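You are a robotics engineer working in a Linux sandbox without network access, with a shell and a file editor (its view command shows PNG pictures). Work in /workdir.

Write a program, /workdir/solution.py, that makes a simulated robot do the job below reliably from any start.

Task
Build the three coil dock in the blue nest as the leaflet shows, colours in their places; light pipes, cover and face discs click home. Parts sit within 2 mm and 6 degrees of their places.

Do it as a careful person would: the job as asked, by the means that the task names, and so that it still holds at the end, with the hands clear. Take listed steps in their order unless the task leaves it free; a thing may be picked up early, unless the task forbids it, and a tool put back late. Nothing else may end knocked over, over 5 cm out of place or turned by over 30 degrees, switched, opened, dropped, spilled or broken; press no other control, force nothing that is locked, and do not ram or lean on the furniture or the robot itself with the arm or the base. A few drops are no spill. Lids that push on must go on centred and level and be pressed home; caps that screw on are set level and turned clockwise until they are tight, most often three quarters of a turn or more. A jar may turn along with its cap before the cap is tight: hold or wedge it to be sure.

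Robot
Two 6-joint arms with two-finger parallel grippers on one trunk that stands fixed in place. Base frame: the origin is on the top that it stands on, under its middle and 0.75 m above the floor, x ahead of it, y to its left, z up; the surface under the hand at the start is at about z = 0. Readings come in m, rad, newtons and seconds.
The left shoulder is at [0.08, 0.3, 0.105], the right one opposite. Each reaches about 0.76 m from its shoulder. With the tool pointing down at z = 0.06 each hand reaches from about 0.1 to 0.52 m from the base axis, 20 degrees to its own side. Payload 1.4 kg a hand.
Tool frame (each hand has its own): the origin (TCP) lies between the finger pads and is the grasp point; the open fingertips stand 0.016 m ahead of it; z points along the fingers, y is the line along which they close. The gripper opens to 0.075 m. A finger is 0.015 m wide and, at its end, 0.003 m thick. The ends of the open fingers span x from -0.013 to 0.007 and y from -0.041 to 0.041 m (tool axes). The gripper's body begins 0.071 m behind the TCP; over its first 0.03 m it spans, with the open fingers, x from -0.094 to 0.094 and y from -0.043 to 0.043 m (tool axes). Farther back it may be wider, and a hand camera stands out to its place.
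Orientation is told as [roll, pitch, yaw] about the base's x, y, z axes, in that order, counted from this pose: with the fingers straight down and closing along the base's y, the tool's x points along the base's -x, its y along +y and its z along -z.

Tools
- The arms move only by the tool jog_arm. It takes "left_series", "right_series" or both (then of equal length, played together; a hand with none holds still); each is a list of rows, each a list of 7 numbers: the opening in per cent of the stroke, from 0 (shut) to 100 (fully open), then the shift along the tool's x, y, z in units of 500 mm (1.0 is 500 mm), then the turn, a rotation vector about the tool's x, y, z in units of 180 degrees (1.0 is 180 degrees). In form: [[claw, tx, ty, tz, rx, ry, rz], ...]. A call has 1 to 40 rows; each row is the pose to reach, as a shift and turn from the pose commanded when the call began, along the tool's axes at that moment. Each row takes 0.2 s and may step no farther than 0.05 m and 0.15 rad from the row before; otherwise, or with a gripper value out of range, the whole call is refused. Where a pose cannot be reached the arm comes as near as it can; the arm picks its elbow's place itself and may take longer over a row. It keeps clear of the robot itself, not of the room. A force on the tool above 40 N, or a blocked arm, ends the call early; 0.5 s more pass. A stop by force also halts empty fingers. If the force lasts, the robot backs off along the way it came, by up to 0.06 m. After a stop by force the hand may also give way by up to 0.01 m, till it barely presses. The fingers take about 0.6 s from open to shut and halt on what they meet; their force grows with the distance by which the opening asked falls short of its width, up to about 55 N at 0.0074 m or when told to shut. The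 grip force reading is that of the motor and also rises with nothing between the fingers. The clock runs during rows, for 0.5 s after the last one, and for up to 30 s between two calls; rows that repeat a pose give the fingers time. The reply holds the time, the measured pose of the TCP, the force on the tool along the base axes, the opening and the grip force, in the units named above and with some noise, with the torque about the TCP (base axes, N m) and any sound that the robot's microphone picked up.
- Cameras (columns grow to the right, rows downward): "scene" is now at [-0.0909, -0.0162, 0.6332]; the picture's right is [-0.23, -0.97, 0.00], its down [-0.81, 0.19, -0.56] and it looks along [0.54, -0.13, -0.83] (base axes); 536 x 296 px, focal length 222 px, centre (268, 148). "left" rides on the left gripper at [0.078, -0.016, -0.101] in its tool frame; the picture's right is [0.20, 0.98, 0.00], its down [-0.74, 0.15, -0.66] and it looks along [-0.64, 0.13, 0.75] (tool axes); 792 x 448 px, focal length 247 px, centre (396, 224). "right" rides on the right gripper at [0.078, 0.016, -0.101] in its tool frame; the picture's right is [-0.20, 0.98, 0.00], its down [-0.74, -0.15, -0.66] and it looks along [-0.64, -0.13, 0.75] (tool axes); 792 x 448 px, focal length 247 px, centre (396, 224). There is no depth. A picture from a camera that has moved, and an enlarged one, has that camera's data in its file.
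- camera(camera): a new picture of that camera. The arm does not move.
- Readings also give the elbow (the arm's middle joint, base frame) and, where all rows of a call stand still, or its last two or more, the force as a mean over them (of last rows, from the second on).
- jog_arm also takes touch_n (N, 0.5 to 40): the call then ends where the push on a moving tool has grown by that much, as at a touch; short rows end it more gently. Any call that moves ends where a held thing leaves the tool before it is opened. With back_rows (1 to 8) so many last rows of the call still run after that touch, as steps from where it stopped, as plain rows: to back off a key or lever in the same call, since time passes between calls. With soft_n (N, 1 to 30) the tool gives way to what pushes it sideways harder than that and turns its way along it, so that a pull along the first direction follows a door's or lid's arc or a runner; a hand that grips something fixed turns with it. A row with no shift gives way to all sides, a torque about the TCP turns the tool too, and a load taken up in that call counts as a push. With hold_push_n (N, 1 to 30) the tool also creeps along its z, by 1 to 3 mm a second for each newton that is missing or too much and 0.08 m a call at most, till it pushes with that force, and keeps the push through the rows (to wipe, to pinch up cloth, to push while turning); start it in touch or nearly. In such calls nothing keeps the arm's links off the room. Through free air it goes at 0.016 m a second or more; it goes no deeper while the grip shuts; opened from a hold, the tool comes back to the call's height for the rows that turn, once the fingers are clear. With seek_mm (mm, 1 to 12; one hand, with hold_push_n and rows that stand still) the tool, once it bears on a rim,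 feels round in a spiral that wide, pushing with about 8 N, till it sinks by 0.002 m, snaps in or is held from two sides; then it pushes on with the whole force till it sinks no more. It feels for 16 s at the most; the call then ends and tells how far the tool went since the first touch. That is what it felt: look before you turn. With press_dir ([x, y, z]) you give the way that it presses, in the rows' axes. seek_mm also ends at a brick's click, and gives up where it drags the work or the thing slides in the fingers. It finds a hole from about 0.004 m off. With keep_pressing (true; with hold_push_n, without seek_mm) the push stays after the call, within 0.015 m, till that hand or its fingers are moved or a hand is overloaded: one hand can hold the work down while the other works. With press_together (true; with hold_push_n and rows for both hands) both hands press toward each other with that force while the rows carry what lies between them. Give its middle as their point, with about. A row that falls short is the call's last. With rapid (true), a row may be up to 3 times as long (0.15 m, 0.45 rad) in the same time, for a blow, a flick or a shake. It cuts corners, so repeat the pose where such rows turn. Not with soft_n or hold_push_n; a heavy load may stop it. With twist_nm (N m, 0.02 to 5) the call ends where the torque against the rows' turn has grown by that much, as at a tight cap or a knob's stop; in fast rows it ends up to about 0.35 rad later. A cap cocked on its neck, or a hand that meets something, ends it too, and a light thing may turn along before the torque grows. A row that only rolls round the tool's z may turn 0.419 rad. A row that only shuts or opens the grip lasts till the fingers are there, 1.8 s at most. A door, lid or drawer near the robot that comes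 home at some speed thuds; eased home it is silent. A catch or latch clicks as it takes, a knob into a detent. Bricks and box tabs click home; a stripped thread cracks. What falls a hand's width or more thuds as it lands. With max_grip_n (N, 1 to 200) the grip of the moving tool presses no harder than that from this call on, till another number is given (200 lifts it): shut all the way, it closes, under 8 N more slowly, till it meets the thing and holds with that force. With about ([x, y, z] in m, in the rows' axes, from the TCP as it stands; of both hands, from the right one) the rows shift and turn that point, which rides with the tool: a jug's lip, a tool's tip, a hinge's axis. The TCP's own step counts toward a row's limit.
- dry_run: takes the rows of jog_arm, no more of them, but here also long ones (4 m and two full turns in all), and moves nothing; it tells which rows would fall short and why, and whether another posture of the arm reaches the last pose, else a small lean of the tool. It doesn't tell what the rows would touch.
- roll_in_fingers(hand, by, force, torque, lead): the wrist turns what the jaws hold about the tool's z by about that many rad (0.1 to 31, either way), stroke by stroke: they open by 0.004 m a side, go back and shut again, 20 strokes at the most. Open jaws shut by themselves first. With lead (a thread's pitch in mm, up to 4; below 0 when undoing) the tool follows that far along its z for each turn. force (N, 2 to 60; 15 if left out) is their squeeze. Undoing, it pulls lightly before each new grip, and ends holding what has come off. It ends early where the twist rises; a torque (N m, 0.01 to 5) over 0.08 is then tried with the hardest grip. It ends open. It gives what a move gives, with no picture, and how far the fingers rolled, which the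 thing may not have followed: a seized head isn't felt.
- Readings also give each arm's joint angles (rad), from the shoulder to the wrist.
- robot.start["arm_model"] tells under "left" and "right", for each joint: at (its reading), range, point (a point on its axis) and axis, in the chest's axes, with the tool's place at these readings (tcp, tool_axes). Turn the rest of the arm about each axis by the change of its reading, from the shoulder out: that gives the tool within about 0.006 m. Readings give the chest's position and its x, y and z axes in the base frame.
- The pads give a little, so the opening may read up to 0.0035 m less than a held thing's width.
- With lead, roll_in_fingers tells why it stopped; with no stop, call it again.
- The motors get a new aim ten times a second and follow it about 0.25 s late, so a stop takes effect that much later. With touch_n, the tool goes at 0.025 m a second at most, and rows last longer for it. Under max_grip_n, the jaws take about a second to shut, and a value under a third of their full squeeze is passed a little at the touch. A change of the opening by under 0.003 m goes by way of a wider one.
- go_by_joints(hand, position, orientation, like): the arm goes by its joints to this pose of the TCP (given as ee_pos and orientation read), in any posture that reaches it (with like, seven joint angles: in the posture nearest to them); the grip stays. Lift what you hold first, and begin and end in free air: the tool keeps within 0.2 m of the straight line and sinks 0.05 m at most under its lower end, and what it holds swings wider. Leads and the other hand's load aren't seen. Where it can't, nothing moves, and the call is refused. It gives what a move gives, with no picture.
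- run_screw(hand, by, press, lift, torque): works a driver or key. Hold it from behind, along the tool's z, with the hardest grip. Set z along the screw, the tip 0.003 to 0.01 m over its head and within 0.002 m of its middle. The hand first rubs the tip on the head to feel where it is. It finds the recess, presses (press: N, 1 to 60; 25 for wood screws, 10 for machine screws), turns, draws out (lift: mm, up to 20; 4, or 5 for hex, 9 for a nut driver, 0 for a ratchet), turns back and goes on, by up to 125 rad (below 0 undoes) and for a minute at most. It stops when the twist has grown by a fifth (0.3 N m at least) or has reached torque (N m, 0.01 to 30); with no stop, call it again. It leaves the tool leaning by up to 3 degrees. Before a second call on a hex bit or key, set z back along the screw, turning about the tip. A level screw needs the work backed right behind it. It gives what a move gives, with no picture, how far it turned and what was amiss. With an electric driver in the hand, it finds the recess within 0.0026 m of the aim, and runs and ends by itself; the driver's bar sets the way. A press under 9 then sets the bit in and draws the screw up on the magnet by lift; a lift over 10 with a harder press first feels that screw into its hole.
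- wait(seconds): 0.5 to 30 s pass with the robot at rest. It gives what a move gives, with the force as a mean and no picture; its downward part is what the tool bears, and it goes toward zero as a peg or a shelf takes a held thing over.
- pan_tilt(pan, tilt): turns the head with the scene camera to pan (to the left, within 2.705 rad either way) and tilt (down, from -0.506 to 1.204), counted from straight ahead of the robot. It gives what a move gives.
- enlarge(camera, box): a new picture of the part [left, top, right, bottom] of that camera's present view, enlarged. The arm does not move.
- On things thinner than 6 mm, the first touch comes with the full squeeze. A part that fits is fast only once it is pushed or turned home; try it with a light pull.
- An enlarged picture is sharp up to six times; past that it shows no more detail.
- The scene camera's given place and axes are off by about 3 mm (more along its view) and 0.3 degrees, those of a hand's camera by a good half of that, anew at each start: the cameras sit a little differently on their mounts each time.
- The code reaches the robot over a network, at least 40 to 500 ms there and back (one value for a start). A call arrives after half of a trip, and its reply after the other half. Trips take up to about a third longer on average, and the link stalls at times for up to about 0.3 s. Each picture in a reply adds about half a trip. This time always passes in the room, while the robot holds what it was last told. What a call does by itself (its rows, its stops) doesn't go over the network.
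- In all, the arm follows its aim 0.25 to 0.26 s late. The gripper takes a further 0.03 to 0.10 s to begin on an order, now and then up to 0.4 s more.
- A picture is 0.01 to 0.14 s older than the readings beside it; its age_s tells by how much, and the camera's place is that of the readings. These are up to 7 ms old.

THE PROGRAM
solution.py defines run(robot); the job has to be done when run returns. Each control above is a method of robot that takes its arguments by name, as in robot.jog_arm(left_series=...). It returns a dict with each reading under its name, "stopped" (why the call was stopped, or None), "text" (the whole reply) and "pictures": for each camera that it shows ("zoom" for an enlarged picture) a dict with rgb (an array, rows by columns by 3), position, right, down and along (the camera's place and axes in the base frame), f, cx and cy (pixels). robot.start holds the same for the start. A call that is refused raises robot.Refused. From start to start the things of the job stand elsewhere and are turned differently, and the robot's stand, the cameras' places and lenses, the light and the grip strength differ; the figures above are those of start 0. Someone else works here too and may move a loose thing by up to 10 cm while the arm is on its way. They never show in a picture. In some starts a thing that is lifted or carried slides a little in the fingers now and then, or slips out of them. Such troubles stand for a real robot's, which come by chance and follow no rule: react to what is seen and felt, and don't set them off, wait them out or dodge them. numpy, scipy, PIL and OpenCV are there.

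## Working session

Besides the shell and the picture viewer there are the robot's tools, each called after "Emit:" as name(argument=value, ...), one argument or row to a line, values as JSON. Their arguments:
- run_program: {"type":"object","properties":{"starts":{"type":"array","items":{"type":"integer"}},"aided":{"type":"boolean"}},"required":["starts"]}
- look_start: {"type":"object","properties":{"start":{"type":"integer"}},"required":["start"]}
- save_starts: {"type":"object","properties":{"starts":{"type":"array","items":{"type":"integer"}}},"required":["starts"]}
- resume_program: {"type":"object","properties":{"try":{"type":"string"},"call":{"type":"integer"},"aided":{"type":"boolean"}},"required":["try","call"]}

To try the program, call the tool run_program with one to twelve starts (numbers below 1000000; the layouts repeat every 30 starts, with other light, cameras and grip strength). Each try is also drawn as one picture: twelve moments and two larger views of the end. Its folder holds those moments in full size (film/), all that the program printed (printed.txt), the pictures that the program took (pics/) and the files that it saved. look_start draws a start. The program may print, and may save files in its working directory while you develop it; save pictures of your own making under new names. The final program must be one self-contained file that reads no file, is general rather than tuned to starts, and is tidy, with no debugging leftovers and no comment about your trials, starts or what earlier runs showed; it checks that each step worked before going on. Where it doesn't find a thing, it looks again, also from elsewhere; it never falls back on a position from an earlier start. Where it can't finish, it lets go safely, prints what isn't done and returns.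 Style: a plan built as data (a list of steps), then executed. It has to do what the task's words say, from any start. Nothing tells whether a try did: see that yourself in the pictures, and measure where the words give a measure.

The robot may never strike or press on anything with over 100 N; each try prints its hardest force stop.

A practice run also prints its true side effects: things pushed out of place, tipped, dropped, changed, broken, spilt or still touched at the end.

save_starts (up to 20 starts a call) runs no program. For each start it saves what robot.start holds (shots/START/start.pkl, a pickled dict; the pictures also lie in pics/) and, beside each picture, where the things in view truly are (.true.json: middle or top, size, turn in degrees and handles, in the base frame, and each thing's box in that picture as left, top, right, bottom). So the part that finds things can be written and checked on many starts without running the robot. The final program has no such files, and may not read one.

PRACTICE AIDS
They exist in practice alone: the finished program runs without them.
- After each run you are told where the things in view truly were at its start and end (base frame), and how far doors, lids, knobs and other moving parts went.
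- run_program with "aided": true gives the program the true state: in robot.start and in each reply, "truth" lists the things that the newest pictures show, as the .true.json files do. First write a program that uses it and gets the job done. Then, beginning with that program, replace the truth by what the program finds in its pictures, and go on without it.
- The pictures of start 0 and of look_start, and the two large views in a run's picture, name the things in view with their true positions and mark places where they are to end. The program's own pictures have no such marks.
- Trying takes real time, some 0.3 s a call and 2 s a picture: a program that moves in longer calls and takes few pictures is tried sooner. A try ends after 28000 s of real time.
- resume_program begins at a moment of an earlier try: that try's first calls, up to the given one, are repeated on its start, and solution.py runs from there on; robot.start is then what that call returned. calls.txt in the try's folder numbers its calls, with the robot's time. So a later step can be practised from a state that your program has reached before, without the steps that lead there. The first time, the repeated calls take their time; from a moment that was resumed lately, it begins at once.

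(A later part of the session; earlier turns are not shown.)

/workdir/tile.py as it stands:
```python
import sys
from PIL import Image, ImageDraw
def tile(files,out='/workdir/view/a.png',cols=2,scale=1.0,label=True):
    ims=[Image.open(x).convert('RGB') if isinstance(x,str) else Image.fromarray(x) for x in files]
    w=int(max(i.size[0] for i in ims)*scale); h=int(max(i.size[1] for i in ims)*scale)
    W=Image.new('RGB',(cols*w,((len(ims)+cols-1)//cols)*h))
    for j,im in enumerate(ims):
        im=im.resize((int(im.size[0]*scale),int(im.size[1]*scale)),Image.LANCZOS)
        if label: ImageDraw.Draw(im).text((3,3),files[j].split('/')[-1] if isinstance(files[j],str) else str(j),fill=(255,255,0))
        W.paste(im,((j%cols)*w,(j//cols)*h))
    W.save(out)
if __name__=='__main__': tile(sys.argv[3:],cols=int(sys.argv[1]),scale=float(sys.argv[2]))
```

```bash
cd /workdir && cat src/50_robot.py && cat /tmp/d3.py && cat exp/g10.py && cat hooks/dragtest.py
```

```text
# ---------------------------------------------------------------- the robot

STROKE = 0.075
JOINT_STIFFNESS = np.array([190.0, 260.0, 215.0, 20.0, 20.0, 10.0])
JOINT_FRICTION = np.array([4.0, 3.5, 5.0, 6.5, 4.0, 6.0]) * 1e-3
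JOINT_ERROR = np.array([17.0, 17.0, 17.0, 28.0, 33.0, 35.0]) * 1e-3
POSTURE_ERROR = np.array([3.0, 3.5, 3.0, 3.5, 3.5, 3.5]) * 1e-3
SHOULDER_SAG, COLUMN_PLAY = 0.014, 0.002


class Link:
    """Calls the robot, keeps its newest readings, and counts the parts that it has heard click home."""

    def __init__(self, robot):
        self.robot, self.reading, self.calls, self.clicks = robot, robot.start, 0, 0

    def call(self, control, **arguments):
        try:
            reply = getattr(self.robot, control)(**arguments)
        except self.robot.Refused as refusal:
            raise Trouble(f"{control} was refused: {refusal}") from refusal
        self.calls += 1
        if "left_ee_pos" in reply:
            self.reading = reply
        for line in reply["text"].splitlines():
            if line.startswith("heard"):
                self.clicks += line.count("snap") - line.count("pop")
        return reply


class Eye:
    """A camera. Its pose is known up to errors that the belief estimates."""

    def __init__(self, link, name):
        self.link, self.name = link, name
        self.lens = Picture(link.reading["pictures"][name])

    def enlarge(self, middle, zoom):
        half = self.lens.size / zoom / 2
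        middle = np.clip(middle, half, self.lens.size - half)
        box = np.rint(np.r_[middle - half, middle + half]).astype(int).tolist()
        return Picture(self.link.call("enlarge", camera=self.name, box=box)["pictures"]["zoom"])

    def picture(self, points=None):
        """The whole view, or the sharpest picture that shows the points."""
        if points is not None:
            pixels = np.clip(self.lens.project(apply(inverse(self.camera), points)), 0, self.lens.size)
            zoom = min(6.0, *(self.lens.size / (np.ptp(pixels, axis=0) + 4)))
            if zoom > 1.1:
                return self.enlarge((pixels.min(0) + pixels.max(0)) / 2, zoom)
        return Picture(self.link.call("camera", camera=self.name)["pictures"][self.name])

    def tiles(self, points):
        """Enlarged pictures that together show all the points in view."""
        zoom = int(np.ceil(650 / self.lens.f))
        pixels = self.lens.project(apply(inverse(self.camera), points))
        cells = np.unique((pixels[self.lens.inside(pixels)] * zoom / self.lens.size).astype(int), axis=0)
        return [self.enlarge((cell + 0.5) * self.lens.size / zoom, 0.95 * zoom) for cell in cells]


class Head(Eye):
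    def __init__(self, link, belief):
        super().__init__(link, "scene")
        self.belief, self.error, self.told = belief, np.eye(4), self.lens.pose
        belief.renew(self, spread_of(0.4 * DEG, 0.4 * DEG, 4 * MM, 6 * MM))

    @property
    def camera(self):
        return self.told @ self.error

    def correct(self, step):
        self.error = moved(self.error, step)

    def pull(self, place):
        return -carry_steps(inverse(self.camera) @ place)

    def turn_to(self, pan, tilt):
        self.link.call("pan_tilt", pan=float(pan), tilt=float(tilt))
        self.told = self.picture().pose
        self.belief.loosen(self, spread_of(0.1 * DEG, 0.1 * DEG, 0.5 * MM, 0.5 * MM))


class Arm(Eye):
    """An arm and its hand's camera. Poses and joint angles are the true ones, as far as known."""

    def __init__(self, link, belief, hand):
        super().__init__(link, hand)
        self.belief, self.held, self.grip = belief, None, None
        self.calibrated = self.oriented = self.short = self.slipped = False
        self.aim, self.aim_known = read_pose(link.reading, hand), False
        self.mount = inverse(self.aim) @ self.lens.pose
        self.opening = STROKE
        self.errors, self.play = np.zeros((2, 6)), 0.0
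        self.errors[0, 1] = SHOULDER_SAG
        self.friction, self.bias = JOINT_FRICTION.copy(), np.zeros(6)
        belief.renew(self, np.diag(np.r_[JOINT_ERROR, POSTURE_ERROR] ** 2))

    def read(self, what):
        return self.link.reading[f"{self.name}_{what}"]

    @property
    def motors(self):
        angles = joints_for(self.name, read_pose(self.link.reading, self.name))
        return np.delete(self.read("joint angles"), 2) if angles is None else angles

    @property
    def offsets(self):
        return self.errors.sum(0) + np.r_[self.play, np.zeros(5)]

    @property
    def joints(self):
        return self.motors + self.offsets

    @property
    def tool(self):
        return forward(self.name, self.joints)

    @property
    def camera(self):
        return self.tool @ self.mount

    def correct(self, step):
        self.errors += step.reshape(2, 6)

    def pull(self, place):
        """How the errors of this arm change the pose in which it sees something at that place."""
        _, axes, points = linkage(self.name, self.joints)
        back = place[:3, :3].T
        return -np.tile(np.vstack([back @ axes.T, back @ np.cross(axes, place[:3, 3] - points).T]), 2)

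    def calibrate(self):
        """Finds how the camera sits on the hand from the outline of the open fingers."""
        self.set_opening(STROKE)
        guess = inverse(self.mount)
        carry = carry_steps(guess)
        spread = carry @ spread_of(0.17 * DEG, 0.17 * DEG, 1.7 * MM, 1.7 * MM) @ carry.T
        outline = finger_outline(self.read("gripper_width") / 2 / MM)
        fit = Fitter([self.enlarge(self.lens.centre, 2.2)], outline).refine(guess, spread, 2 * MM)
        if fit.support > 0.7:
            self.mount, self.calibrated = inverse(fit.pose), True
        return self.calibrated

    def send(self, aims, **options):
        """Commands poses in the frame of the readings, one row each."""
        for first in range(0, len(aims), 40):
            steps = [step_between(self.aim, aim) for aim in aims[first:first + 40]]
            rows = [[100 * self.opening / STROKE, *(step[3:] / 0.5), *(step[:3] / np.pi)]
                    for step in steps]
            reply = self.link.call("jog_arm", **{self.name + "_series": np.array(rows).tolist()},
                                   **options)
            self.aim = aims[first + len(rows) - 1]
            self.short, self.slipped = "out of reach" in reply["text"], "left the tool" in reply["text"]
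            if reply["stopped"] or self.short:
                self.aim, self.aim_known = read_pose(reply, self.name), False
                break
        return reply

    def set_opening(self, opening, **options):
        self.opening = min(opening, STROKE)
        return self.send([self.aim] * 2, **options)

    def closed_on(self, grip):
        off = self.read("gripper_width") / MM - 0.975 * grip.width + 0.5
        return abs(off) < 1.7 + 0.025 * grip.width and not self.slipped

    def renew_aim(self):
        """After a stop the commanded pose is unknown; in free air it can be set afresh."""
        if not self.aim_known:
            angles = Rotation.from_matrix(self.aim[:3, :3] @ TOOL_DOWN).as_euler("xyz")
            with suppress(Trouble):
                self.link.call("go_by_joints", hand=self.name, position=self.aim[:3, 3].tolist(),
                               orientation=angles.tolist())
                self.aim_known = True

    def follow(self, path, push=0.0, free=True, bearing=False):
        """Moves through joint angles, a row each, leading each joint by its friction.

        The last rows build up a push (newtons, downward) at the tool's point; if bearing, all rows keep it.
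        """
        before, motors = self.joints, self.motors
        path = np.array(path)
        ways, aims, play = np.zeros(6), [], self.play
        for here, there in zip([before, *path], path):
            ways = np.where(np.abs(there - here) > 1e-4, np.sign(there - here), ways)
            ways[np.abs(there - before) < 4e-4] = 0
            play = -ways[0] * COLUMN_PLAY if ways[0] else play
            lead = self.bias + ways * self.friction
            aims.append(there - self.errors.sum(0) - np.r_[play, np.zeros(5)] + lead)
        tool, axes, points = linkage(self.name, path[-1])
        bend = -push * np.cross(axes, tool[:3, 3] - points)[:, 2] / JOINT_STIFFNESS
        aims += [aims[-1] + share * bend for share in ((0.4, 0.8, 1, 1, 1) if push and not bearing else (0,))]
        reply = self.send([forward(self.name, np.clip(aim + bearing * bend, JOINT_LOW, JOINT_HIGH)) for aim in aims])
        turned = self.motors - motors
        self.play = np.clip(self.play - turned[0], -COLUMN_PLAY, COLUMN_PLAY)
        if ways[0] and abs(turned[0]) > 4 * COLUMN_PLAY:
            self.play = play
        self.drift(turned)
        if reply["stopped"]:
            raise Trouble(f"the {self.name} arm was stopped: {reply['stopped']}")
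        if free and self.aim_known:
            miss = np.where((ways != 0) & (turned * ways > 1e-3), aims[-1] - self.motors - lead, 0)
            miss = miss.clip(-0.01, 0.01)
            self.bias += 0.2 * miss
            self.friction = np.clip(self.friction + 0.2 * ways * miss, 0.5 * JOINT_FRICTION,
                                    3 * JOINT_FRICTION)
        return reply

    def drift(self, turned):
        """The errors that go with the posture fade as the arm moves, and new ones come."""
        keep = np.exp(-np.linalg.norm(turned[1:]) / 0.6)
        fresh = POSTURE_ERROR ** 2 * (1 - keep ** 2) + 0.3e-3 ** 2
        fresh[0] += min(abs(turned[0]), 0.7 * COLUMN_PLAY) ** 2
        self.errors[1] *= keep
        self.belief.renew(self, np.diag(np.r_[np.zeros(6), fresh]),
                          [(self, np.diag(np.repeat([1, keep], 6)))])

    def line(self, goal, pace=8 * MM, **options):
        """Takes the tool straight to a pose, at so much a row, slowing toward the end."""
        start = self.tool
        step = step_between(start, goal)
        rows = 1 + int(1.4 * max(np.linalg.norm(step[3:]) / pace, np.linalg.norm(step[:3]) / 0.06))
        shares = np.sin(np.pi / 2 * np.arange(1, rows + 2) / (rows + 1))
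        path = [joints_for(self.name, moved(start, share * step)) for share in shares]
        if any(joints is None for joints in path):
            raise Trouble("a straight move is out of reach")
        return self.follow(path, **options)

    def travel(self, corners):
        """Goes through free air by way of joint angles, speeding up and slowing down gently."""
        corners = np.array([self.joints, *corners])
        lengths = np.abs(np.diff(corners, axis=0)) / (0.05, 0.05, 0.06, 0.08, 0.08, 0.1)
        along = np.r_[0, np.cumsum(np.linalg.norm(lengths, axis=1) + 1e-6)]
        rows = 3 + int(1.3 * along[-1])
        times = np.arange(1, rows + 1) / rows
        spots = along[-1] * (times - 0.3 * np.sin(WHOLE * times) / WHOLE)
        self.renew_aim()
        self.follow(np.array([np.interp(spots, along, angles) for angles in corners.T]).T)
        if self.short and np.abs(self.joints - corners[-1]).max() > 0.05:
            raise Trouble(f"the {self.name} arm fell short on its way")
        self.renew_aim()

    def rise(self, height):
        """Lifts the tool, as far toward that height as the arm can."""
        for share in (1, 0.7, 0.4):
            goal = drawn_back(self.tool, share * height)
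            joints = joints_for(self.name, goal)
            if joints is not None and (JOINT_LOW < joints).all() and (joints < JOINT_HIGH).all():
                self.line(goal, 5 * MM)
                return
exec(open('/workdir/dev.py').read())
B=state('028_173',310); R=B.room; R.fixtures[0]=(STAND,np.eye(4)); th=B.all_of(SINK)[0]; step=PLAN[len(B.fitted)]
t=time.time(); c=B.choose([th],B.seat_of(step),.03); print(c and (c.cost,c.arm.name),time.time()-t)
def go(self,arm,tool): 
    print('go',arm.name,tool[:3,3],tool[:3,2],'way',self.room.way(arm,joints_for(arm.name,tool)) is not None,time.time()-t); raise SystemExit
Builder.go=go
B.drag(th)
import pickle,numpy as np,time,sys
from scipy.optimize import least_squares
np.set_printoptions(precision=1,suppress=True,linewidth=200)
exec(''.join(open('/workdir/src/%s.py'%f).read() for f in('00_head','30_arm')))
Bd,LB,Fr,LF=pickle.load(open('/workdir/exp/guard2.pkl','rb'))
T=np.r_[Bd,Fr]; L=np.r_[LB,LF]; nb=len(Bd)
def seg(p,a,b):
    d=b-a; s=np.clip(((p-a)*d).sum(-1)/((d*d).sum(-1)+1e-9),0,1); return np.linalg.norm(p-a-s[...,None]*d,axis=-1)
H0=np.array([(5,41,-2,2),(-18,38,-10,8),(0,53,-53,8),(-49,34,-59,27),(-84,53,-59,8),(-56,18,-82,37),(-44,20,-166,37)],float)
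x0=np.r_[H0.ravel(),86,19,-115,12, 74,38,45, 50,0, 50,35, 0,0,30,60, 0,-20,30, 40,40]
def gaps(x,idx):
    H=x[:28].reshape(-1,4); hb=np.r_[H,H*[1,-1,1,1],x[None,28:32]]; bl,bz,br,sr,sz,ur,u0,fx,f0,f1,fr,m0,m1,mr,wr,ar=x[32:]
    p=np.einsum('nij,kj->nki',T[idx,:3,:3],hb[:,:3])+T[idx,None,:3,3]*1e3; r=hb[:,3]
    sh,el,w4,w5=(L[idx,k,None,:3,3]*1e3 for k in (2,3,4,5)); V=np.array
    lp=np.concatenate([w4,(w4+el)/2,(3*w4+el)/4,w5],1); lr=V([ar,ar,ar,wr])
    G=[seg(p,V([60,-300-bl,bz]),V([60,-300+bl,bz]))-br-r,seg(p,V([60,300-bl,bz]),V([60,300+bl,bz]))-br-r,np.linalg.norm(p-sh-[0,0,sz],axis=-1)-sr-r,seg(p,sh+u0/264*(el-sh),el)-ur-r,
       seg(p,V([m0,0,0]),V([m1,0,300]))-mr-r,seg(p,V([fx,0,f0]),V([fx,0,f1]))-fr-r,seg(lp,V([m0,0,0]),V([2*m1-m0,0,600]))-mr-lr]
    G=np.stack([g.min(1) for g in G],1); return G.min(1),G.argmin(1)
x=x0.copy()
for rep in range(3):
    g=gaps(x,np.arange(len(T)))[0]; idx=np.nonzero((np.arange(len(T))<nb)|(g<3))[0]
    def res(x): g=gaps(x,idx)[0]; return np.r_[np.where(idx<nb,g,np.minimum(g+3,0)),.1*(x-x0)]
    x=least_squares(res,x,loss='soft_l1',f_scale=2,max_nfev=25).x
print(x[:32].reshape(-1,4)); print(dict(zip('bl,bz,br,sr,sz,ur,u0,fx,f0,f1,fr,m0,m1,mr,wr,ar'.split(','),x[32:].round(1).tolist())))
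g,c=gaps(x,np.arange(nb)); print(np.percentile(g,[1,5,25,50,75,95,99,100]))
for cc in range(7):
    if (c==cc).any(): print(cc,(c==cc).sum(),np.percentile(g[c==cc],[1,5,50,95,100]))


def _run(robot):
    B = Builder(robot); B.persist(B.prepare)
    for kind in (SINK, FAN, FACES[1], COVER):
        th = min(B.all_of(kind), key=lambda t: t.pose[0, 3]); before = th.pose.copy()
        try:
            r = B.drag(th)
            print("drag", kind.name, r, th in B.things, (before[:3, 3] / MM).round(), ((th.pose - before)[:3, 3] / MM).round(1))
        except Trouble as t:
            print("Trouble", t); B.recover()
    B.withdraw()
```

```bash
cd /workdir && cat src/70_scene.py && cat src/30_arm.py
```

```text
# ---------------------------------------------------------------- finding and following the things

BENCH_POINTS = lattice(np.arange(0, 0.73, 0.02), np.arange(-0.8, 0.81, 0.02), [0])
HEAD_VIEWS = (0.62, 0.98), (-0.62, 0.98)
HAND_VIEWS = np.vstack([lattice([0.13], (-0.42, 0.42), [0]),
                        lattice((0.2, 0.45), (0, -0.22, 0.22, -0.44, 0.44, -0.66, 0.66), [0])])
SURE, FAIR, LIKELY = 0.84, 0.76, 0.62
DOCK_HEIGHTS, LEANS = (12, 24, 36), np.radians([22, -22, 42, -42])
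LOOKALIKES = [(level((middle + shift) * MM, 0, 0, yaw), yaw + abs(shift) / 4)
              for middle, yaw in ((0, 0), (4, np.pi)) for shift in (0, -74, 74)]
PUSHED = spread_of(1 * DEG, 6 * DEG, 8 * MM, 2 * MM)


def fit_noise(shape, view):
    """How far a fit may be off although it lies on the edges."""
    ray = view[:3, :3].T @ view[:3, 3]
    angle = 0.25 * MM / shape.span()
    noise = spread_of(angle + 0.05 * DEG, angle, 0.1 * MM, 0.1 * MM)
    noise[3:, 3:] += np.outer(ray, ray) * (0.6 * angle + 0.002) ** 2
    return noise


def first_doubt(kind, where, eye, astray):
    """How far a thing may be from where its colours put it; one that is astray may lean on others."""
    tilt, height = {FLOOR: (8, 7), LEAFLET: (1.5, 4), NEST: (0.1, 0.3)}.get(
        kind, (8, 4) if where[2, 2] < 0.99 else (4, 4) if astray else (1.5, 5) if kind.shelf else (0.3, 0.4))
    yaw = 2.5 if kind.period == WHOLE else 12 if kind.period or kind is SINK else 0.1
    spread = spread_of(tilt * DEG, yaw * DEG, (12 if kind is LEAFLET else 2.5) * MM, 0)
    spread[1, 1] = min(spread[1, 1], (3 * DEG) ** 2) if kind.long else spread[1, 1]
    ray = apply(inverse(where), eye)
    spread[3:, 3:] += np.outer(ray, ray) * (height * MM / ray[2]) ** 2
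    return spread


@lru_cache
def footprint(kind, margin):
    length, width = np.array(kind.size[:2]) + margin
    return lattice(np.linspace(-length, length, 9 + int(length / 5)), np.linspace(-width, width, 9), [4]) * MM


class Scene:
    """Knows what lies where, and takes the cameras to where they can see it."""

    def __init__(self, robot):
        self.link, self.belief = Link(robot), Belief()
        self.head = Head(self.link, self.belief)
        self.arms = [Arm(self.link, self.belief, hand) for hand in HANDS]
        self.things, self.fitted, self.hints, self.bare, self.astray = [], [], [], None, set()
        self.room = Room(self.arms, self.things)

    @property
    def dock(self):
        return self.all_of(NEST)[0]

    def all_of(self, kind):
        return [thing for thing in self.things if thing.kind is kind]

    def on_dock(self, place):
        return (np.abs(apply(inverse(self.dock.pose), place[:3, 3])[:2]) < (0.15, 0.045)).all()

    def seat_of(self, step):
        return self.dock.pose @ level(step.x * MM, 0, (NEST_TOP + step.z) * MM)

    def missing(self):
        wanted = Counter([NEST, LEAFLET] + [step.kind for step in PLAN[len(self.fitted):]])
        return wanted - Counter(thing.kind for thing in self.things)

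    def forget(self, thing):
        self.things.remove(thing)
        self.belief.forget(thing)

    def lose(self, thing):
        """A thing is not where it was thought to be: it is to be sought, round there first."""
        self.hints.append((1.0, thing.kind, thing.place[:3, 3] * (1, 1, 0)))
        self.astray.add(thing.kind)
        if thing.holder:
            thing.holder.held = None
        self.forget(thing)

    # ---- moving

    def go(self, arm, tool):
        """Takes an arm through free air to a pose; the other arm makes room first."""
        for other in self.arms:
            if other is not arm:
                self.park(other)
        joints = joints_for(arm.name, tool)
        way = None if joints is None else self.room.way(arm, joints)
        self.room.spurned.append(tool)
        if way is None:
            raise Trouble(f"the {arm.name} arm has no free way")
        arm.travel(way)
        self.room.spurned.pop()

    def park(self, arm):
        if np.abs(arm.joints - PARKED).max() > 0.1:
            way = self.room.way(arm, PARKED)
            if way is None:
                raise Trouble(f"the {arm.name} arm has no free way back")
            arm.travel(way)

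    def find_bearings(self, arm):
        """A first look at the nest tells the arm how far its readings are off."""
        if not arm.oriented:
            points = apply(self.dock.pose, lattice((0, -0.08, 0.08), [0], [0]))
            tool = next((tool for point in points if (tool := self.room.lookout(arm, point)) is not None), None)
            if tool is not None:
                self.go(arm, tool)
            if tool is None or not self.sight(arm, [arm.picture()], self.dock):
                raise Trouble(f"the {arm.name} hand does not see the nest")
            arm.oriented = True

    def watch(self, point):
        """Takes the nearer hand that can do so to where it sees a point. Gives that arm, or None."""
        for arm in sorted(self.arms, key=lambda arm: np.linalg.norm(column(arm.name) - point)):
            if (tool := self.room.lookout(arm, point)) is not None:
                self.find_bearings(arm)
                self.go(arm, tool)
                return arm
        return None

    # ---- looking

    def blinds(self, eye):
        """The parts of the robot that may stand in the eye's way, as (shape, pose) pairs."""
        balls, fingers = [], []
        for arm in self.arms:
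            links = arm_balls(arm.name, arm.joints)[1]
            balls += [links[:9] * (1, 1, 1, 0.8), np.r_[column(arm.name) / (1, 1, 2), 0.04]]
            if arm is eye:
                fingers = [(finger_solids(arm.read("gripper_width") / 2 / MM), arm.tool)]
            else:
                balls += [links[9:], placed_balls(arm.tool, hand_balls(arm, STROKE))]
        return [(Balls(np.vstack(balls)), np.eye(4))] + fingers

    def fitter(self, eye, pictures, thing):
        """A fitter that knows what may stand between the eye and the thing."""
        camera = eye.camera
        solids = [(t.shape, t.place) for t in self.things if t is not thing] + self.blinds(eye)
        points = apply(thing.place, np.vstack(thing.shape.edges)[::3, :3])
        blinds = [(shape, inverse(camera) @ where) for shape, where in solids if shape.hides(
            apply(inverse(where), points), apply(inverse(where), camera[:3, 3]), 8 * MM).any()]
        return Fitter(pictures, thing.shape, blinds)

    def expect(self, eye, thing):
        """Where the eye should see a thing, the errors that bear on that, and their spread."""
        view = inverse(eye.camera) @ thing.place
        terms = [(thing, np.eye(6))] + ([] if thing.holder else [(eye, eye.pull(thing.place))])
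        return view, terms, self.belief.spread_of(terms) + fit_noise(thing.shape, view)

    def sight(self, eye, pictures, thing, doubt=None, least=0.55, gain=0.1):
        """Fits a thing where it is expected, or within the doubt if that gains enough, and learns from it."""
        view, terms, spread = self.expect(eye, thing)
        fitter = self.fitter(eye, pictures, thing)
        fit = fitter.locate(view, spread)
        if doubt is not None and fit.support < 1 - 1.5 * gain:
            wider = fitter.locate(view, spread + doubt)
            if wider.support > max(fit.support + gain, 0.72) and wider.count >= 15:
                self.belief.loosen(thing, doubt)
                fit, spread = wider, spread + doubt
        if fit.support < least or fit.count < 15:
            return None
        self.belief.learn(terms, spread, fit)
        return fit

    def look(self, arm, thing, margin, doubt=None, **demands):
        """Fits a thing in a picture with so much room round it; failing that, in a wider one."""
        for room in (margin, 2 * margin + 5 * MM):
            picture = arm.picture(apply(thing.place, thing.shape.corners(room)))
            if fit := self.sight(arm, [picture], thing, doubt, **demands):
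                return fit
        return None

    def tell_ends(self, arm, thing):
        """A long part looks much the same end for end, or one post along: takes what fits best."""
        view, _, spread = self.expect(arm, thing)
        fitter = self.fitter(arm, [arm.picture()], thing)
        fits = [fitter.locate(view @ other, spread + PUSHED / 16) for other, _ in LOOKALIKES]
        if best := np.argmax([fit.count * (fit.support - 0.6) - handicap
                              for fit, (_, handicap) in zip(fits, LOOKALIKES)]):
            thing.pose = arm.camera @ fits[best].pose
            self.belief.renew(thing, PUSHED / 9)

    # ---- searching

    def vacant(self, eye, kind, where):
        """Whether a thing could lie there: nothing known is in its place or in front of it,
        and no other of its kind, loose or fitted, is in line with it.
        """
        height, camera = kind.size[2] * MM * UP, eye.camera[:3, 3]
        top = where[:3, 3] + height
        if STAND.distances(top[None])[0] < -2 * MM:
            return False
        for place in [t.place for t in self.all_of(kind)] + [self.seat_of(s) for s in self.fitted if s.kind is kind]:
            ray = place[:3, 3] + height - camera
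            if angle_between(top - camera, ray) * np.linalg.norm(ray) < 0.7 * max(kind.size[1:]) * MM:
                return False
        for thing in self.things:
            spot, origin = apply(inverse(thing.place), [top, camera])
            reach = np.maximum(np.array(thing.kind.size[:2]) + 4, 25) * MM
            beneath = thing.kind is not LEAFLET and (np.abs(spot[:2]) < reach).all()
            if thing.shape.hides(spot[None], origin, 3 * MM)[0] or beneath and thing.kind is not NEST:
                return False
        return True

    def places(self, eye, chart, kind):
        """Where the colours suggest a thing. One that is astray may lie on the bench or the dock, or lean."""
        postures = {(kind.shelf, 0)}
        if kind in self.astray:
            postures |= {(height, 0) for height in (0, *DOCK_HEIGHTS)} | {(0, lean) for lean in LEANS}
        for height, lean in sorted(postures):
            lift, tilt = kind.size[1] * abs(np.sin(lean)) * UP, turn_x(lean)
            looks = [patch._replace(points=(patch.points @ tilt.T if k else patch.points) + lift)
                     for k, patch in enumerate(kind.looks)]
            places = (where @ pose(tilt, lift * MM)
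                      for where in chart.search(looks, WHOLE if lean else kind.period, height * MM))
            places = (where for where in places
                      if self.vacant(eye, kind, where) and (height not in DOCK_HEIGHTS or self.on_dock(where)))
            yield from itertools.islice(places, 3 if kind.long or lean else 8)

    def try_out(self, eye, pictures, kind, where):
        """How well the outline of a thing of that kind fits near there, and how much of it shows."""
        thing = Thing(kind, where)
        self.belief.renew(thing, first_doubt(kind, where, eye.camera[:3, 3], kind in self.astray))
        view, _, spread = self.expect(eye, thing)
        self.belief.forget(thing)
        fit = self.fitter(eye, pictures, thing).locate(view, spread)
        shown = fit.count / len(kind.shape.samples(inverse(fit.pose)[:3, 3]))
        return fit.support - (0.2 if kind is LEAFLET else 0.4) * max(0.0, 0.85 - shown)

    def admit(self, eye, pictures, kind, where):
        thing = Thing(kind, where)
        slide = np.diag([0, 0, 1, 1, 1, 0]) @ -eye.pull(where)
        self.belief.renew(thing, first_doubt(kind, where, eye.camera[:3, 3], kind in self.astray), [(eye, slide)])
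        self.things.append(thing)
        if not self.sight(eye, pictures, thing, least=FAIR if kind.grips else LIKELY):
            self.forget(thing)

    def scan(self, eye, points):
        """Looks round the points for missing things, big ones first.

        What the head sees doubtfully, or at an unknown height, becomes a hint for the hands.
        """
        pictures = eye.tiles(points)
        if self.all_of(NEST):
            self.sight(eye, pictures, self.dock, least=0.7)
        chart = Chart(pictures, eye.camera)
        for kinds in ([NEST, LEAFLET], [FLOOR, BOARD, COVER], [kind for kind in self.missing() if not kind.long]):
            trials = [(self.try_out(eye, pictures, kind, where), kind, where)
                      for kind in filter(self.missing().get, kinds) for where in self.places(eye, chart, kind)]
            for merit, kind, where in sorted(trials, key=lambda trial: -trial[0]):
                if merit > LIKELY and self.missing()[kind] and self.vacant(eye, kind, where):
                    if eye is self.head and kind.grips and (merit < SURE or kind in self.astray and not kind.long):
                        self.hints.append((merit, kind, where[:3, 3]))
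                    elif merit > FAIR or not kind.grips:
                        self.admit(eye, pictures, kind, where)
        return chart

    def follow_hints(self, hints):
        visited = []
        for _, kind, point in hints:
            if self.missing()[kind] and all(np.linalg.norm(point - other) > 0.06 for other in visited):
                visited.append(point)
                if arm := self.watch(point):
                    self.scan(arm, BENCH_POINTS[np.linalg.norm(BENCH_POINTS - point, axis=1) < 0.19])

    def survey(self, needed):
        """Seeks what is missing: round where it was lost, with the head, and with the hands again.

        Only for the kind that is needed now do the hands go over the whole bench.
        """
        hints, self.hints = self.hints[::-1], []
        self.follow_hints(hints)
        if not self.missing()[needed] and self.bare is not None:
            return
        for arm in self.arms:
            self.park(arm)
        self.bare, nudge = False, np.random.default_rng(self.link.calls).uniform(-0.04, 0.04, 2)
        for view in HEAD_VIEWS:
            self.head.turn_to(*(view + nudge))
            self.bare = self.bare | self.scan(self.head, BENCH_POINTS).mask(Paint.BENCH)
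        if not (self.all_of(NEST) and self.all_of(LEAFLET)):
            raise Trouble("the nest and its leaflet are not found")
        if len(self.room.fixtures) == 1:
            self.room.fence(*Chart.extent(self.bare))
        hints, self.hints = sorted(self.hints, key=lambda hint: -hint[0]), []
        self.follow_hints(hints + [(0, needed, point) for point in HAND_VIEWS])
        self.uncover()

    def uncover(self):
        """What loose parts hide of the bench is bare as well, for the time when they are gone."""
        eye, bare = self.head.camera[:3, 3], ndimage.binary_closing(self.bare, iterations=2).astype(np.uint8)
        for thing in self.things:
            if thing.kind.grips and thing.pose[2, 3] < 5 * MM:
                rays = apply(thing.pose, thing.shape.corners(4 * MM)) - eye
                rows, columns = Chart.cells(*(eye - rays * eye[2] / rays[:, 2:]).T[:2])
                cv2.fillConvexPoly(bare, cv2.convexHull(np.int32(np.c_[columns, rows])), 1)
        self.bare = bare > 0

    def is_free(self, kind, where, margin, share=1.0, ignore=()):
        """Whether so much of the bench is bare under a part and a margin (millimetres), with nothing on it."""
        points = apply(where, footprint(kind, margin))
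        return (self.bare[Chart.cells(*points.T[:2])].mean() >= share
                and self.room.gaps(np.c_[points, np.zeros(len(points))], ignore, -np.inf).min() > 0)

    def free_spots(self, kind, near):
        """Poses on bare bench with room round a part: roomy ones first, and those near a point."""
        yaws, cramped = np.arange(0, kind.period or 0.1, 30 * DEG), []
        spots = lattice(np.arange(0.12, 0.5, 0.04), np.arange(-0.4, 0.41, 0.04), yaws)
        for x, y, yaw in spots[np.argsort(np.linalg.norm(spots[:, :2] - near[:2], axis=1), kind="stable")]:
            if self.is_free(kind, where := level(x, y, 0, yaw), 7):
                if self.is_free(kind, where, 22, 0.93):
                    yield where
                else:
                    cramped.append(where)
        yield from cramped

# ---------------------------------------------------------------- the arms' kinematics

HANDS = ("left", "right")
SIDE = {"left": 1, "right": -1}
TOOL_DOWN = np.diag([-1.0, 1.0, -1.0])
UPPER_ARM, FOREARM, FOREARM_BEND, WRIST = 0.264, 0.2522, 0.2402, 0.074
WRIST_TO_TOOL = np.array([0.044, 0.0, 0.1664])
JOINT_LOW = np.array([-2.583, -1.535, 0.035, -1.535, 0.035, -2.059])
JOINT_HIGH = np.array([3.019, 2.059, 3.054, 1.535, 3.106, 2.059])


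def column(hand):
    return np.array([0.06, 0.3 * SIDE[hand], 0.105])


def linkage(hand, q):
    """The tool's pose, and each joint's axis and a point on it."""
    side = SIDE[hand]
    forearm = FOREARM * np.array([-np.sin(FOREARM_BEND), 0, np.cos(FOREARM_BEND)])
    chain = [(column(hand), (0, 0, -side), q[0]), ((0.02, 0, 0), (0, 1, 0), q[1]),
             ((0, 0, UPPER_ARM), (0, 1, 0), q[2]), (forearm, (0, 1, 0), q[3] - np.pi),
             ((0, 0, -WRIST), (side, 0, 0), q[4] - np.pi / 2), ((0, 0, 0), (0, 0, side), q[5])]
    frame, axes, points = np.eye(4), [], []
    for offset, axis, angle in chain:
        frame = frame @ pose(turn(angle * np.array(axis, float)), offset)
        axes.append(frame[:3, :3] @ axis)
        points.append(frame[:3, 3])
    return frame @ pose(TOOL_DOWN) @ pose(None, WRIST_TO_TOOL), np.array(axes), np.array(points)


def forward(hand, q):
    return linkage(hand, q)[0]


def joints_for(hand, tool):
    """Joint angles for a tool pose, elbow up; None if the arm is too short."""
    side, rotation = SIDE[hand], tool[:3, :3]
    wrist = tool[:3, 3] - rotation @ WRIST_TO_TOOL - column(hand)
    bearing = np.arctan2(wrist[1], wrist[0])
    local = turn_z(-bearing) @ rotation
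    swing, pitch = np.arcsin(local[1, 2]), np.arctan2(-local[0, 2], -local[2, 2])
    roll = yaw_of((turn_y(pitch) @ turn_x(swing) @ TOOL_DOWN).T @ local)
    out = np.hypot(wrist[0], wrist[1]) - 0.02 + WRIST * np.sin(pitch)
    rise = wrist[2] + WRIST * np.cos(pitch)
    cosine = (out ** 2 + rise ** 2 - UPPER_ARM ** 2 - FOREARM ** 2) / (2 * UPPER_ARM * FOREARM)
    if abs(cosine) > 1:
        return None
    bend = np.arccos(cosine)
    shoulder = np.arctan2(out, rise) - np.arctan2(FOREARM * np.sin(bend), UPPER_ARM + FOREARM * cosine)
    elbow = bend + FOREARM_BEND
    return np.array([-side * bearing, shoulder, elbow, pitch + np.pi - shoulder - elbow,
                     np.pi / 2 + side * swing, -side * roll])


def read_pose(reply, hand):
    rotation = Rotation.from_euler("xyz", reply[hand + "_orientation"]).as_matrix()
    return pose(rotation @ TOOL_DOWN, reply[hand + "_ee_pos"])
```

```bash
cd /workdir && grep -n "meet the robot" runs/029_start173/log.txt | cut -c1-600 | head; cat hooks/log.py | head -70; cat dev.py
```

```text
69:[34 175s]   !! jog_arm None ["right hand out of reach, approached as far as the arm can: row 30 (row 30: the arm would meet the robot's body; short by 0.005 m and 0.0 rad)"]
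72:[37 181s]   !! jog_arm None ["right hand out of reach, approached as far as the arm can: row 2 (row 2: the arm would meet the robot's body; short by 0.005 m and 0.0 rad)"]


# ======================= development hooks (not part of the final program)
import pickle, time, os, traceback, json
np.set_printoptions(precision=2, suppress=True, linewidth=220)
LOG = open("log.txt", "w", buffering=1); os.makedirs("ov", exist_ok=True); T0 = time.time()
class D: calls = 0; n = 0; B = None; last_truth = []; fits = []; scans = 0
def log(*a): print("[%d %.0fs]" % (D.calls, time.time() - T0), *a, file=LOG)
def fmt(s): return "r(%.1f %.1f %.1f) t(%.1f %.1f %.1f)" % (*(s[:3] / DEG), *(s[3:] / MM))
def raw(p): return dict(png=cv2.imencode(".jpg", p.rgb, [cv2.IMWRITE_JPEG_QUALITY, 97])[1], f=p.f, c=p.centre, pose=p.pose)
def wrap(cls):
    def deco(f):
        old = getattr(cls, f.__name__); setattr(cls, f.__name__, lambda *a, **k: f(old, *a, **k))
    return deco
def print(*a, _p=print, **k):
    if k: _p(*a, **k)
    else:
        _p(*a); log("PRINT", *a)
        if D.B is not None and str(a[0]).startswith("Trouble"): dump_state()
class SP(pickle.Pickler):
    def persistent_id(self, o):
        if o is D.B.link.robot: return ("robot", "")
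        if isinstance(o, Kind): return ("kind", o.name)
        if isinstance(o, Shape):
            for k in [NEST, LEAFLET] + [s.kind for s in PLAN]:
                if o is k.shape: return ("shape", k.name)
        if isinstance(o, type) and globals().get(o.__name__) is o and o.__module__ == Kind.__module__: return ("cls", o.__name__)
        if isinstance(o, np.ndarray) and o.ndim == 3 and o.size > 1e5: return ("robot", "")
def dump_state():
    try:
        with open("state%d.pkl" % D.calls, "wb") as f: SP(f).dump(D.B)
    except Exception as e: log("dump failed", repr(e))
@wrap(Link)
def call(old, self, control, **k):
    r = old(self, control, **k); D.calls += 1
    if D.calls > 1400: raise SystemError("too long")
    if "truth" in r and r["truth"]: D.last_truth = r["truth"]["things"] if isinstance(r["truth"], dict) else r["truth"]
    extra = [l for l in r["text"].split("\n") if not l.startswith(("time_s", "left_", "right_", "chest", "head pan", "left joints", "right joints", "taken")) and "times; it has" not in l and "stops so far" not in l and l.strip()]
    if extra or r.get("stopped"): log("  !!", control, r.get("stopped"), extra)
    return r
def overlay(fitter, where):
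    seen = list(fitter.seen(where)); p, rows = max(seen, key=lambda s: len(s[1])) if seen else (fitter.pictures[0], np.zeros((0, 12)))
    im = (255 * (p.rgb / 255.) ** .7).astype("uint8").copy()
    for u, v in p.project(apply(where, rows[:, :3])):
        cv2.circle(im, (int((u - .5) * 16), int((v - .5) * 16)), 14, (255, 0, 0), -1, cv2.LINE_AA, 4)
    return im, p
@wrap(Fitter)
def locate(old, self, guess, spread):
    f = old(self, guess, spread); D.fits.append((self, guess, spread, f)); return f
@wrap(Scene)
def sight(old, self, eye, pictures, thing, *a, **k):
    D.fits = []; D.B = self; t = time.process_time(); r = old(self, eye, pictures, thing, *a, **k); D.n += 1
    F, g, sp, f = D.fits[-1] if r is None or r is D.fits[-1][3] else D.fits[0]
    log("  see#%d" % D.n, eye.name, thing.kind.name, "HELD" if thing.holder else "", "OK" if r else "FAIL", " ".join("%.2f" % x[3].support for x in D.fits), "n=%d" % f.count, fmt(f.step), "cpu %.1f" % (time.process_time() - t))
    im, p = overlay(F, f.pose); D.fits = []
    cv2.imwrite("ov/%03d.jpg" % D.n, im[..., ::-1], [cv2.IMWRITE_JPEG_QUALITY, 85])
    plain = lambda x: tuple(plain(y) for y in x) if isinstance(x, tuple) else [plain(y) for y in x] if isinstance(x, list) else x
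    pickle.dump(dict(kind=thing.kind.name, held=bool(thing.holder), pics=[raw(p)], guess=g, spread=sp, pose=f.pose, support=f.support, eye=eye.name, camera=eye.camera,
                     blinds=[(s.rows if isinstance(s, Balls) else plain(s.solids), w) for s, w in F.blinds], tool=inverse(eye.mount) if eye is not self.head else None), open("ov/%03d.pkl" % D.n, "wb"))
    return r
@wrap(Scene)
def try_out(old, self, eye, pictures, kind, where):
    m = old(self, eye, pictures, kind, where); D.fits = []
    if m > .55: log("  try", eye.name, kind.name, np.round(where[:2, 3], 3), "yaw %.0f" % (yaw_of(where) / DEG), "%.2f" % m)
    return m
@wrap(Eye)
def tiles(old, self, points):
    r = old(self, points); D.scans += 1; pickle.dump(dict(eye=self.name, camera=self.camera, pics=[raw(p) for p in r]), open("scan%d.pkl" % D.scans, "wb")); log("SCAN", D.scans, self.name, len(r)); return r
@wrap(Scene)
def survey(old, self, needed):
import glob,pickle,sys,time
for _f in sorted(glob.glob('/workdir/src/*.py')): exec(compile(open(_f).read(),_f,'exec'))
sys.path.insert(0,'/workdir')
from tile import tile
np.set_printoptions(precision=3,suppress=True,linewidth=200)
def overlay(fitter,where,gamma=0.7,only=None):
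    out=[]
    seen={id(p):r for p,r in fitter.seen(where)}
    for p in fitter.pictures:
        if only is not None and not only(p): continue
        im=(255*(p.rgb/255.)**gamma).astype('uint8').copy()
        if id(p) in seen:
            for u,v in p.project(apply(where,seen[id(p)][:,:3])):
                cv2.circle(im,(int((u-.5)*16),int((v-.5)*16)),14,(255,0,0),-1,cv2.LINE_AA,4)
        out.append(im)
    return out
def rectify(pics,where,x0,x1,y0,y1,z,ppm=5,gamma=0.7):
    X,Y=np.meshgrid(np.arange(x0,x1,1/ppm),np.arange(y1,y0,-1/ppm)); P=apply(where,np.stack([X,Y,X*0+z],-1)*MM)
    out=np.zeros(X.shape+(3,))
    for p in sorted(pics,key=lambda p:p.f):
        px=p.project(P); m=p.inside(px,1); out[m]=p.colours(px)[m]
    out=(255*(out/255)**gamma).astype('uint8')
    for x in range(int(np.ceil(x0/10))*10,int(x1),10):
        u=int((x-x0)*ppm); cv2.line(out,(u,0),(u,6),(255,255,0)); 
        if x%20==0: cv2.putText(out,str(x),(u-10,18),0,0.35,(255,255,0))
    for y in range(int(np.ceil(y0/10))*10,int(y1),10):
        v=int((y1-y)*ppm); cv2.line(out,(0,v),(6,v),(255,255,0)); cv2.putText(out,str(y),(8,v+4),0,0.35,(255,255,0))
    return out
def shape_fit(make,params,views,free,reach=(1.0,0.6,0.4,0.3,0.2,0.2,0.2),sig=2.0):
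    """views: list of [pictures, where, blinds]; joint fit of poses and shape params"""
    params=dict(params); p0=dict(params); n=len(free)
    for w in reach:
        A=np.eye(n)/sig**2; b=np.array([(p0[k]-params[k])/sig**2 for k in free]); keep=[]
        for v in views:
            pics,where,bl=v; sh=make(**params); F=Fitter(pics,sh,bl); eye=inverse(where)[:3,3]
            def allrows(s):
                s.hides=lambda pts,e,grow=0:np.zeros(len(pts),bool); s.edges=[e*np.r_[np.ones(12),0] for e in s.edges]; return s.samples(eye)
            base=allrows(make(**params)); D=[]
            for k in free:
                r=allrows(make(**{**params,k:params[k]+1e-6})); 
                if len(r)!=len(base): r=allrows(make(**{**params,k:params[k]-1e-6})); D.append((base[:,:3]-r[:,:3])/1e-6)
                else: D.append((r[:,:3]-base[:,:3])/1e-6)
            D=np.array(D); index={tuple(r):i for i,r in enumerate(base)}
            Hh=np.zeros((6+n,6+n)); g=np.zeros(6+n)
            for pic,rows,pull,miss,trust,sigma in F.matches(where,w*MM):
                i=[index[tuple(r)] for r in rows]
                J=np.c_[pull,np.einsum('knj,nj->nk',D[:,i],pull[:,3:])]; wt=trust/(sigma+.5)**2
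                Hh+=(J*wt[:,None]).T@J; g+=J.T@(wt*miss)
            Hp=Hh[:6,:6]+np.linalg.inv(spread_of(.03,.03,.005,.005)); K=np.linalg.solve(Hp,np.c_[Hh[:6,6:],g[:6]])
            A+=Hh[6:,6:]-Hh[6:,:6]@K[:,:n]; b+=g[6:]-Hh[6:,:6]@K[:,n]; keep.append(K)
        d=np.linalg.solve(A,b)
        for k,x in zip(free,d): params[k]+=x
        for v,K in zip(views,keep): v[1]=moved(v[1],K[:,n]-K[:,:n]@d)
    sd=np.sqrt(np.diag(np.linalg.inv(A)))
    print(' '.join('%s=%.2f(%.2f)'%(k,params[k],s) for k,s in zip(free,sd)))
    return params
def pics_of(s): return [Picture(s['full'])]+[Picture(z) for z in s['zoom']]
def unraw(d):
    T=d['pose']; return Picture(dict(rgb=cv2.imdecode(d['png'],1),f=d['f'],cx=d['c'][0],cy=d['c'][1],right=T[:3,0],down=T[:3,1],along=T[:3,2],position=T[:3,3]))
def save(im,name='a'): cv2.imwrite('/workdir/view/%s.png'%name,np.clip(im,0,255).astype('uint8')[...,::-1])
KINDS = {"dock floor": FLOOR, "green circuit board": BOARD, "small fan": FAN, "light pipe": PIPE, "finned heat sink": SINK, "ferrite disc": FERRITE, "blue rimmed coil": COILS[0], "yellow rimmed coil": COILS[1], "red rimmed coil": COILS[2], "white dock cover": COVER, "black face disc": FACES[0], "grey face disc": FACES[1], "pink face disc": FACES[2]}
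def truth_things(T):
    out=[]
    for t in T:
        k=KINDS.get(t['name'])
        if k: out.append((k,level(*t["centre"][:2], t["centre"][2] - .016 if k is FLOOR else t["foot_top_z"][0], t["yaw"] * DEG),t['tilt']))
    f=[w[:3,3] for k,w,_ in out if k is FERRITE]
    if len(f)==3: out.append((NEST,level(f[0][0]+.063,max(p[1] for p in f)+.235,0,-90*DEG),0))
    return out
def surveys():
    for f in sorted(glob.glob('/workdir/runs/*/survey.pkl')): yield f.split('/')[-2],pickle.load(open(f,'rb'))
def sightings(pattern='011*',kind=None):
    for f in sorted(glob.glob('/workdir/runs/%s/ov/*.pkl'%pattern)):
        d=pickle.load(open(f,'rb'))
        if kind and not d['kind'].endswith(kind): continue
        d['name']=f.split('/')[-3].replace('_start','_')+':'+f[-7:-4]; d['pictures']=[unraw(p) for p in d['pics']]; B=[]
        for b in d['blinds']:
            s=Shape()
            if isinstance(b[0],np.ndarray): s=Balls(b[0])
            else: s.solids=[Hull(h,[]) for h in b[0]]+[Drum(x[:2],*x[2:]) for x in b[1]] if len(b)==3 else [Hull(x[0],[Drum(*h) for h in x[1]]) if len(x)==2 else Drum(*x) for x in b[0]]
            B.append((s,b[-1]))
        d['blinds']=B; yield d
def state(name,call):
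    kinds={k.name:k for k in [NEST,LEAFLET]+[s.kind for s in PLAN]}
    class U(pickle.Unpickler):
        def persistent_load(self,p): return None if p[0]=='robot' else kinds[p[1]] if p[0]=='kind' else kinds[p[1]].shape if p[0]=='shape' else globals()[p[1]]
    return U(open('/workdir/runs/%s/state%d.pkl'%(name.replace('_','_start'),call),'rb')).load()
def one(name):
    run,n=name.split(':'); f='/workdir/runs/%s/ov/%03d.pkl'%(run.replace('_','_start'),int(n))
    d=pickle.load(open(f,'rb')); d['name']=name; d['pictures']=[unraw(p) for p in d['pics']]; B=[]
    for b in d['blinds']:
        s=Shape()
        if isinstance(b[0],np.ndarray): s=Balls(b[0])
        else: s.solids=[Hull(x[0],[Drum(*h) for h in x[1]]) if len(x)==2 else Drum(*x) for x in b[0]]
        B.append((s,b[-1]))
    d['blinds']=B; return d
import re
def before(pattern,mark,what,back=1):
    "names of the sightings of `what` that come `back` sightings before each log line matching mark"
    for f in sorted(glob.glob('/workdir/runs/%s/log.txt'%pattern)):
        seen=[]
        for l in open(f):
            m=re.search(r'see#(\d+) \S+ (.*?) (HELD)? ?(OK|FAIL)',l)
            if m and re.search(what,l): seen.append(int(m[1]))
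            if re.search(mark,l) and len(seen)>=back: yield '%s:%d'%(f.split('/')[-2].replace('_start','_'),seen[-back]),l
def shape_fit2(make,params,views,free,reach=(0.6,0.4,0.3,0.2,0.2,0.2),sig=1.0):
    "views: [pictures, where, blinds, guess, spread]; poses have priors"
    params=dict(params); p0=dict(params); n=len(free)
    for w in reach:
        A=np.eye(n)/sig**2; b=np.array([(p0[k]-params[k])/sig**2 for k in free]); keep=[]
        for v in views:
            pics,where,bl,guess,spread=v; sh=make(**params); F=Fitter(pics,sh,bl); eye=inverse(where)[:3,3]
            def allrows(s):
                s.hides=lambda pts,e,grow=0:np.zeros(len(pts),bool); s.edges=[e*np.r_[np.ones(12),0] for e in s.edges]; return s.samples(eye)
            base=allrows(make(**params)); D=[]
            for k in free:
                r=allrows(make(**{**params,k:params[k]+1e-6}))
                if len(r)!=len(base): r=allrows(make(**{**params,k:params[k]-1e-6})); D.append((base[:,:3]-r[:,:3])/1e-6)
                else: D.append((r[:,:3]-base[:,:3])/1e-6)
            D=np.array(D); index={tuple(r):i for i,r in enumerate(base)}
            Hh=np.zeros((6+n,6+n)); g=np.zeros(6+n)
            for pic,rows,pull,miss,trust,sigma in F.matches(where,w*MM):
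                i=[index[tuple(r)] for r in rows]
                J=np.c_[pull,np.einsum('knj,nj->nk',D[:,i],pull[:,3:])]; wt=trust/(sigma+.5)**2
                Hh+=(J*wt[:,None]).T@J; g+=J.T@(wt*miss)
            P=np.linalg.inv(spread); g[:6]-=P@step_between(guess,where)
            K=np.linalg.solve(Hh[:6,:6]+P,np.c_[Hh[:6,6:],g[:6]])
            A+=Hh[6:,6:]-Hh[6:,:6]@K[:,:n]; b+=g[6:]-Hh[6:,:6]@K[:,n]; keep.append(K)
        d=np.linalg.solve(A,b)
        for k,x in zip(free,d): params[k]+=x
        for v,K in zip(views,keep): v[1]=moved(v[1],K[:,n]-K[:,:n]@d)
    sd=np.sqrt(np.diag(np.linalg.inv(A)))
    print(' '.join('%s=%.2f(%.2f)'%(k,params[k],s) for k,s in zip(free,sd)))
    return params
def crop_overlay(d,shape,where,half=100,k=3,gamma=.5):
    F=Fitter(d['pictures'],shape,d['blinds']); p=F.pictures[0]; pts=p.project(apply(where,shape.corners()))
    c=(pts.min(0)+pts.max(0))/2; r=np.ptp(pts,axis=0).max()/2*1.15; k=2*half*k/(2*r); n=int(2*r*k)
    M=np.array([[k,0,-(c[0]-r-.5)*k-.5],[0,k,-(c[1]-r-.5)*k-.5]])
    crop=cv2.warpAffine((255*(p.rgb/255.)**gamma).astype('uint8'),M,(round(2*r*k),round(2*r*k)),flags=cv2.INTER_CUBIC)
    for pic,rows in F.seen(where):
        for u,v in p.project(apply(where,rows[:,:3])): cv2.circle(crop,(int(((u-c[0]+r)*k-.5)*16),int(((v-c[1]+r)*k-.5)*16)),20,(255,0,0),-1,cv2.LINE_AA,4)
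    cv2.putText(crop,d['name'],(5,20),0,.6,(255,255,0)); return crop
def grid(ims,cols):
    ims=ims+[ims[0]*0]*(-len(ims)%cols); save(np.vstack([np.hstack(ims[i:i+cols]) for i in range(0,len(ims),cols)]))
```

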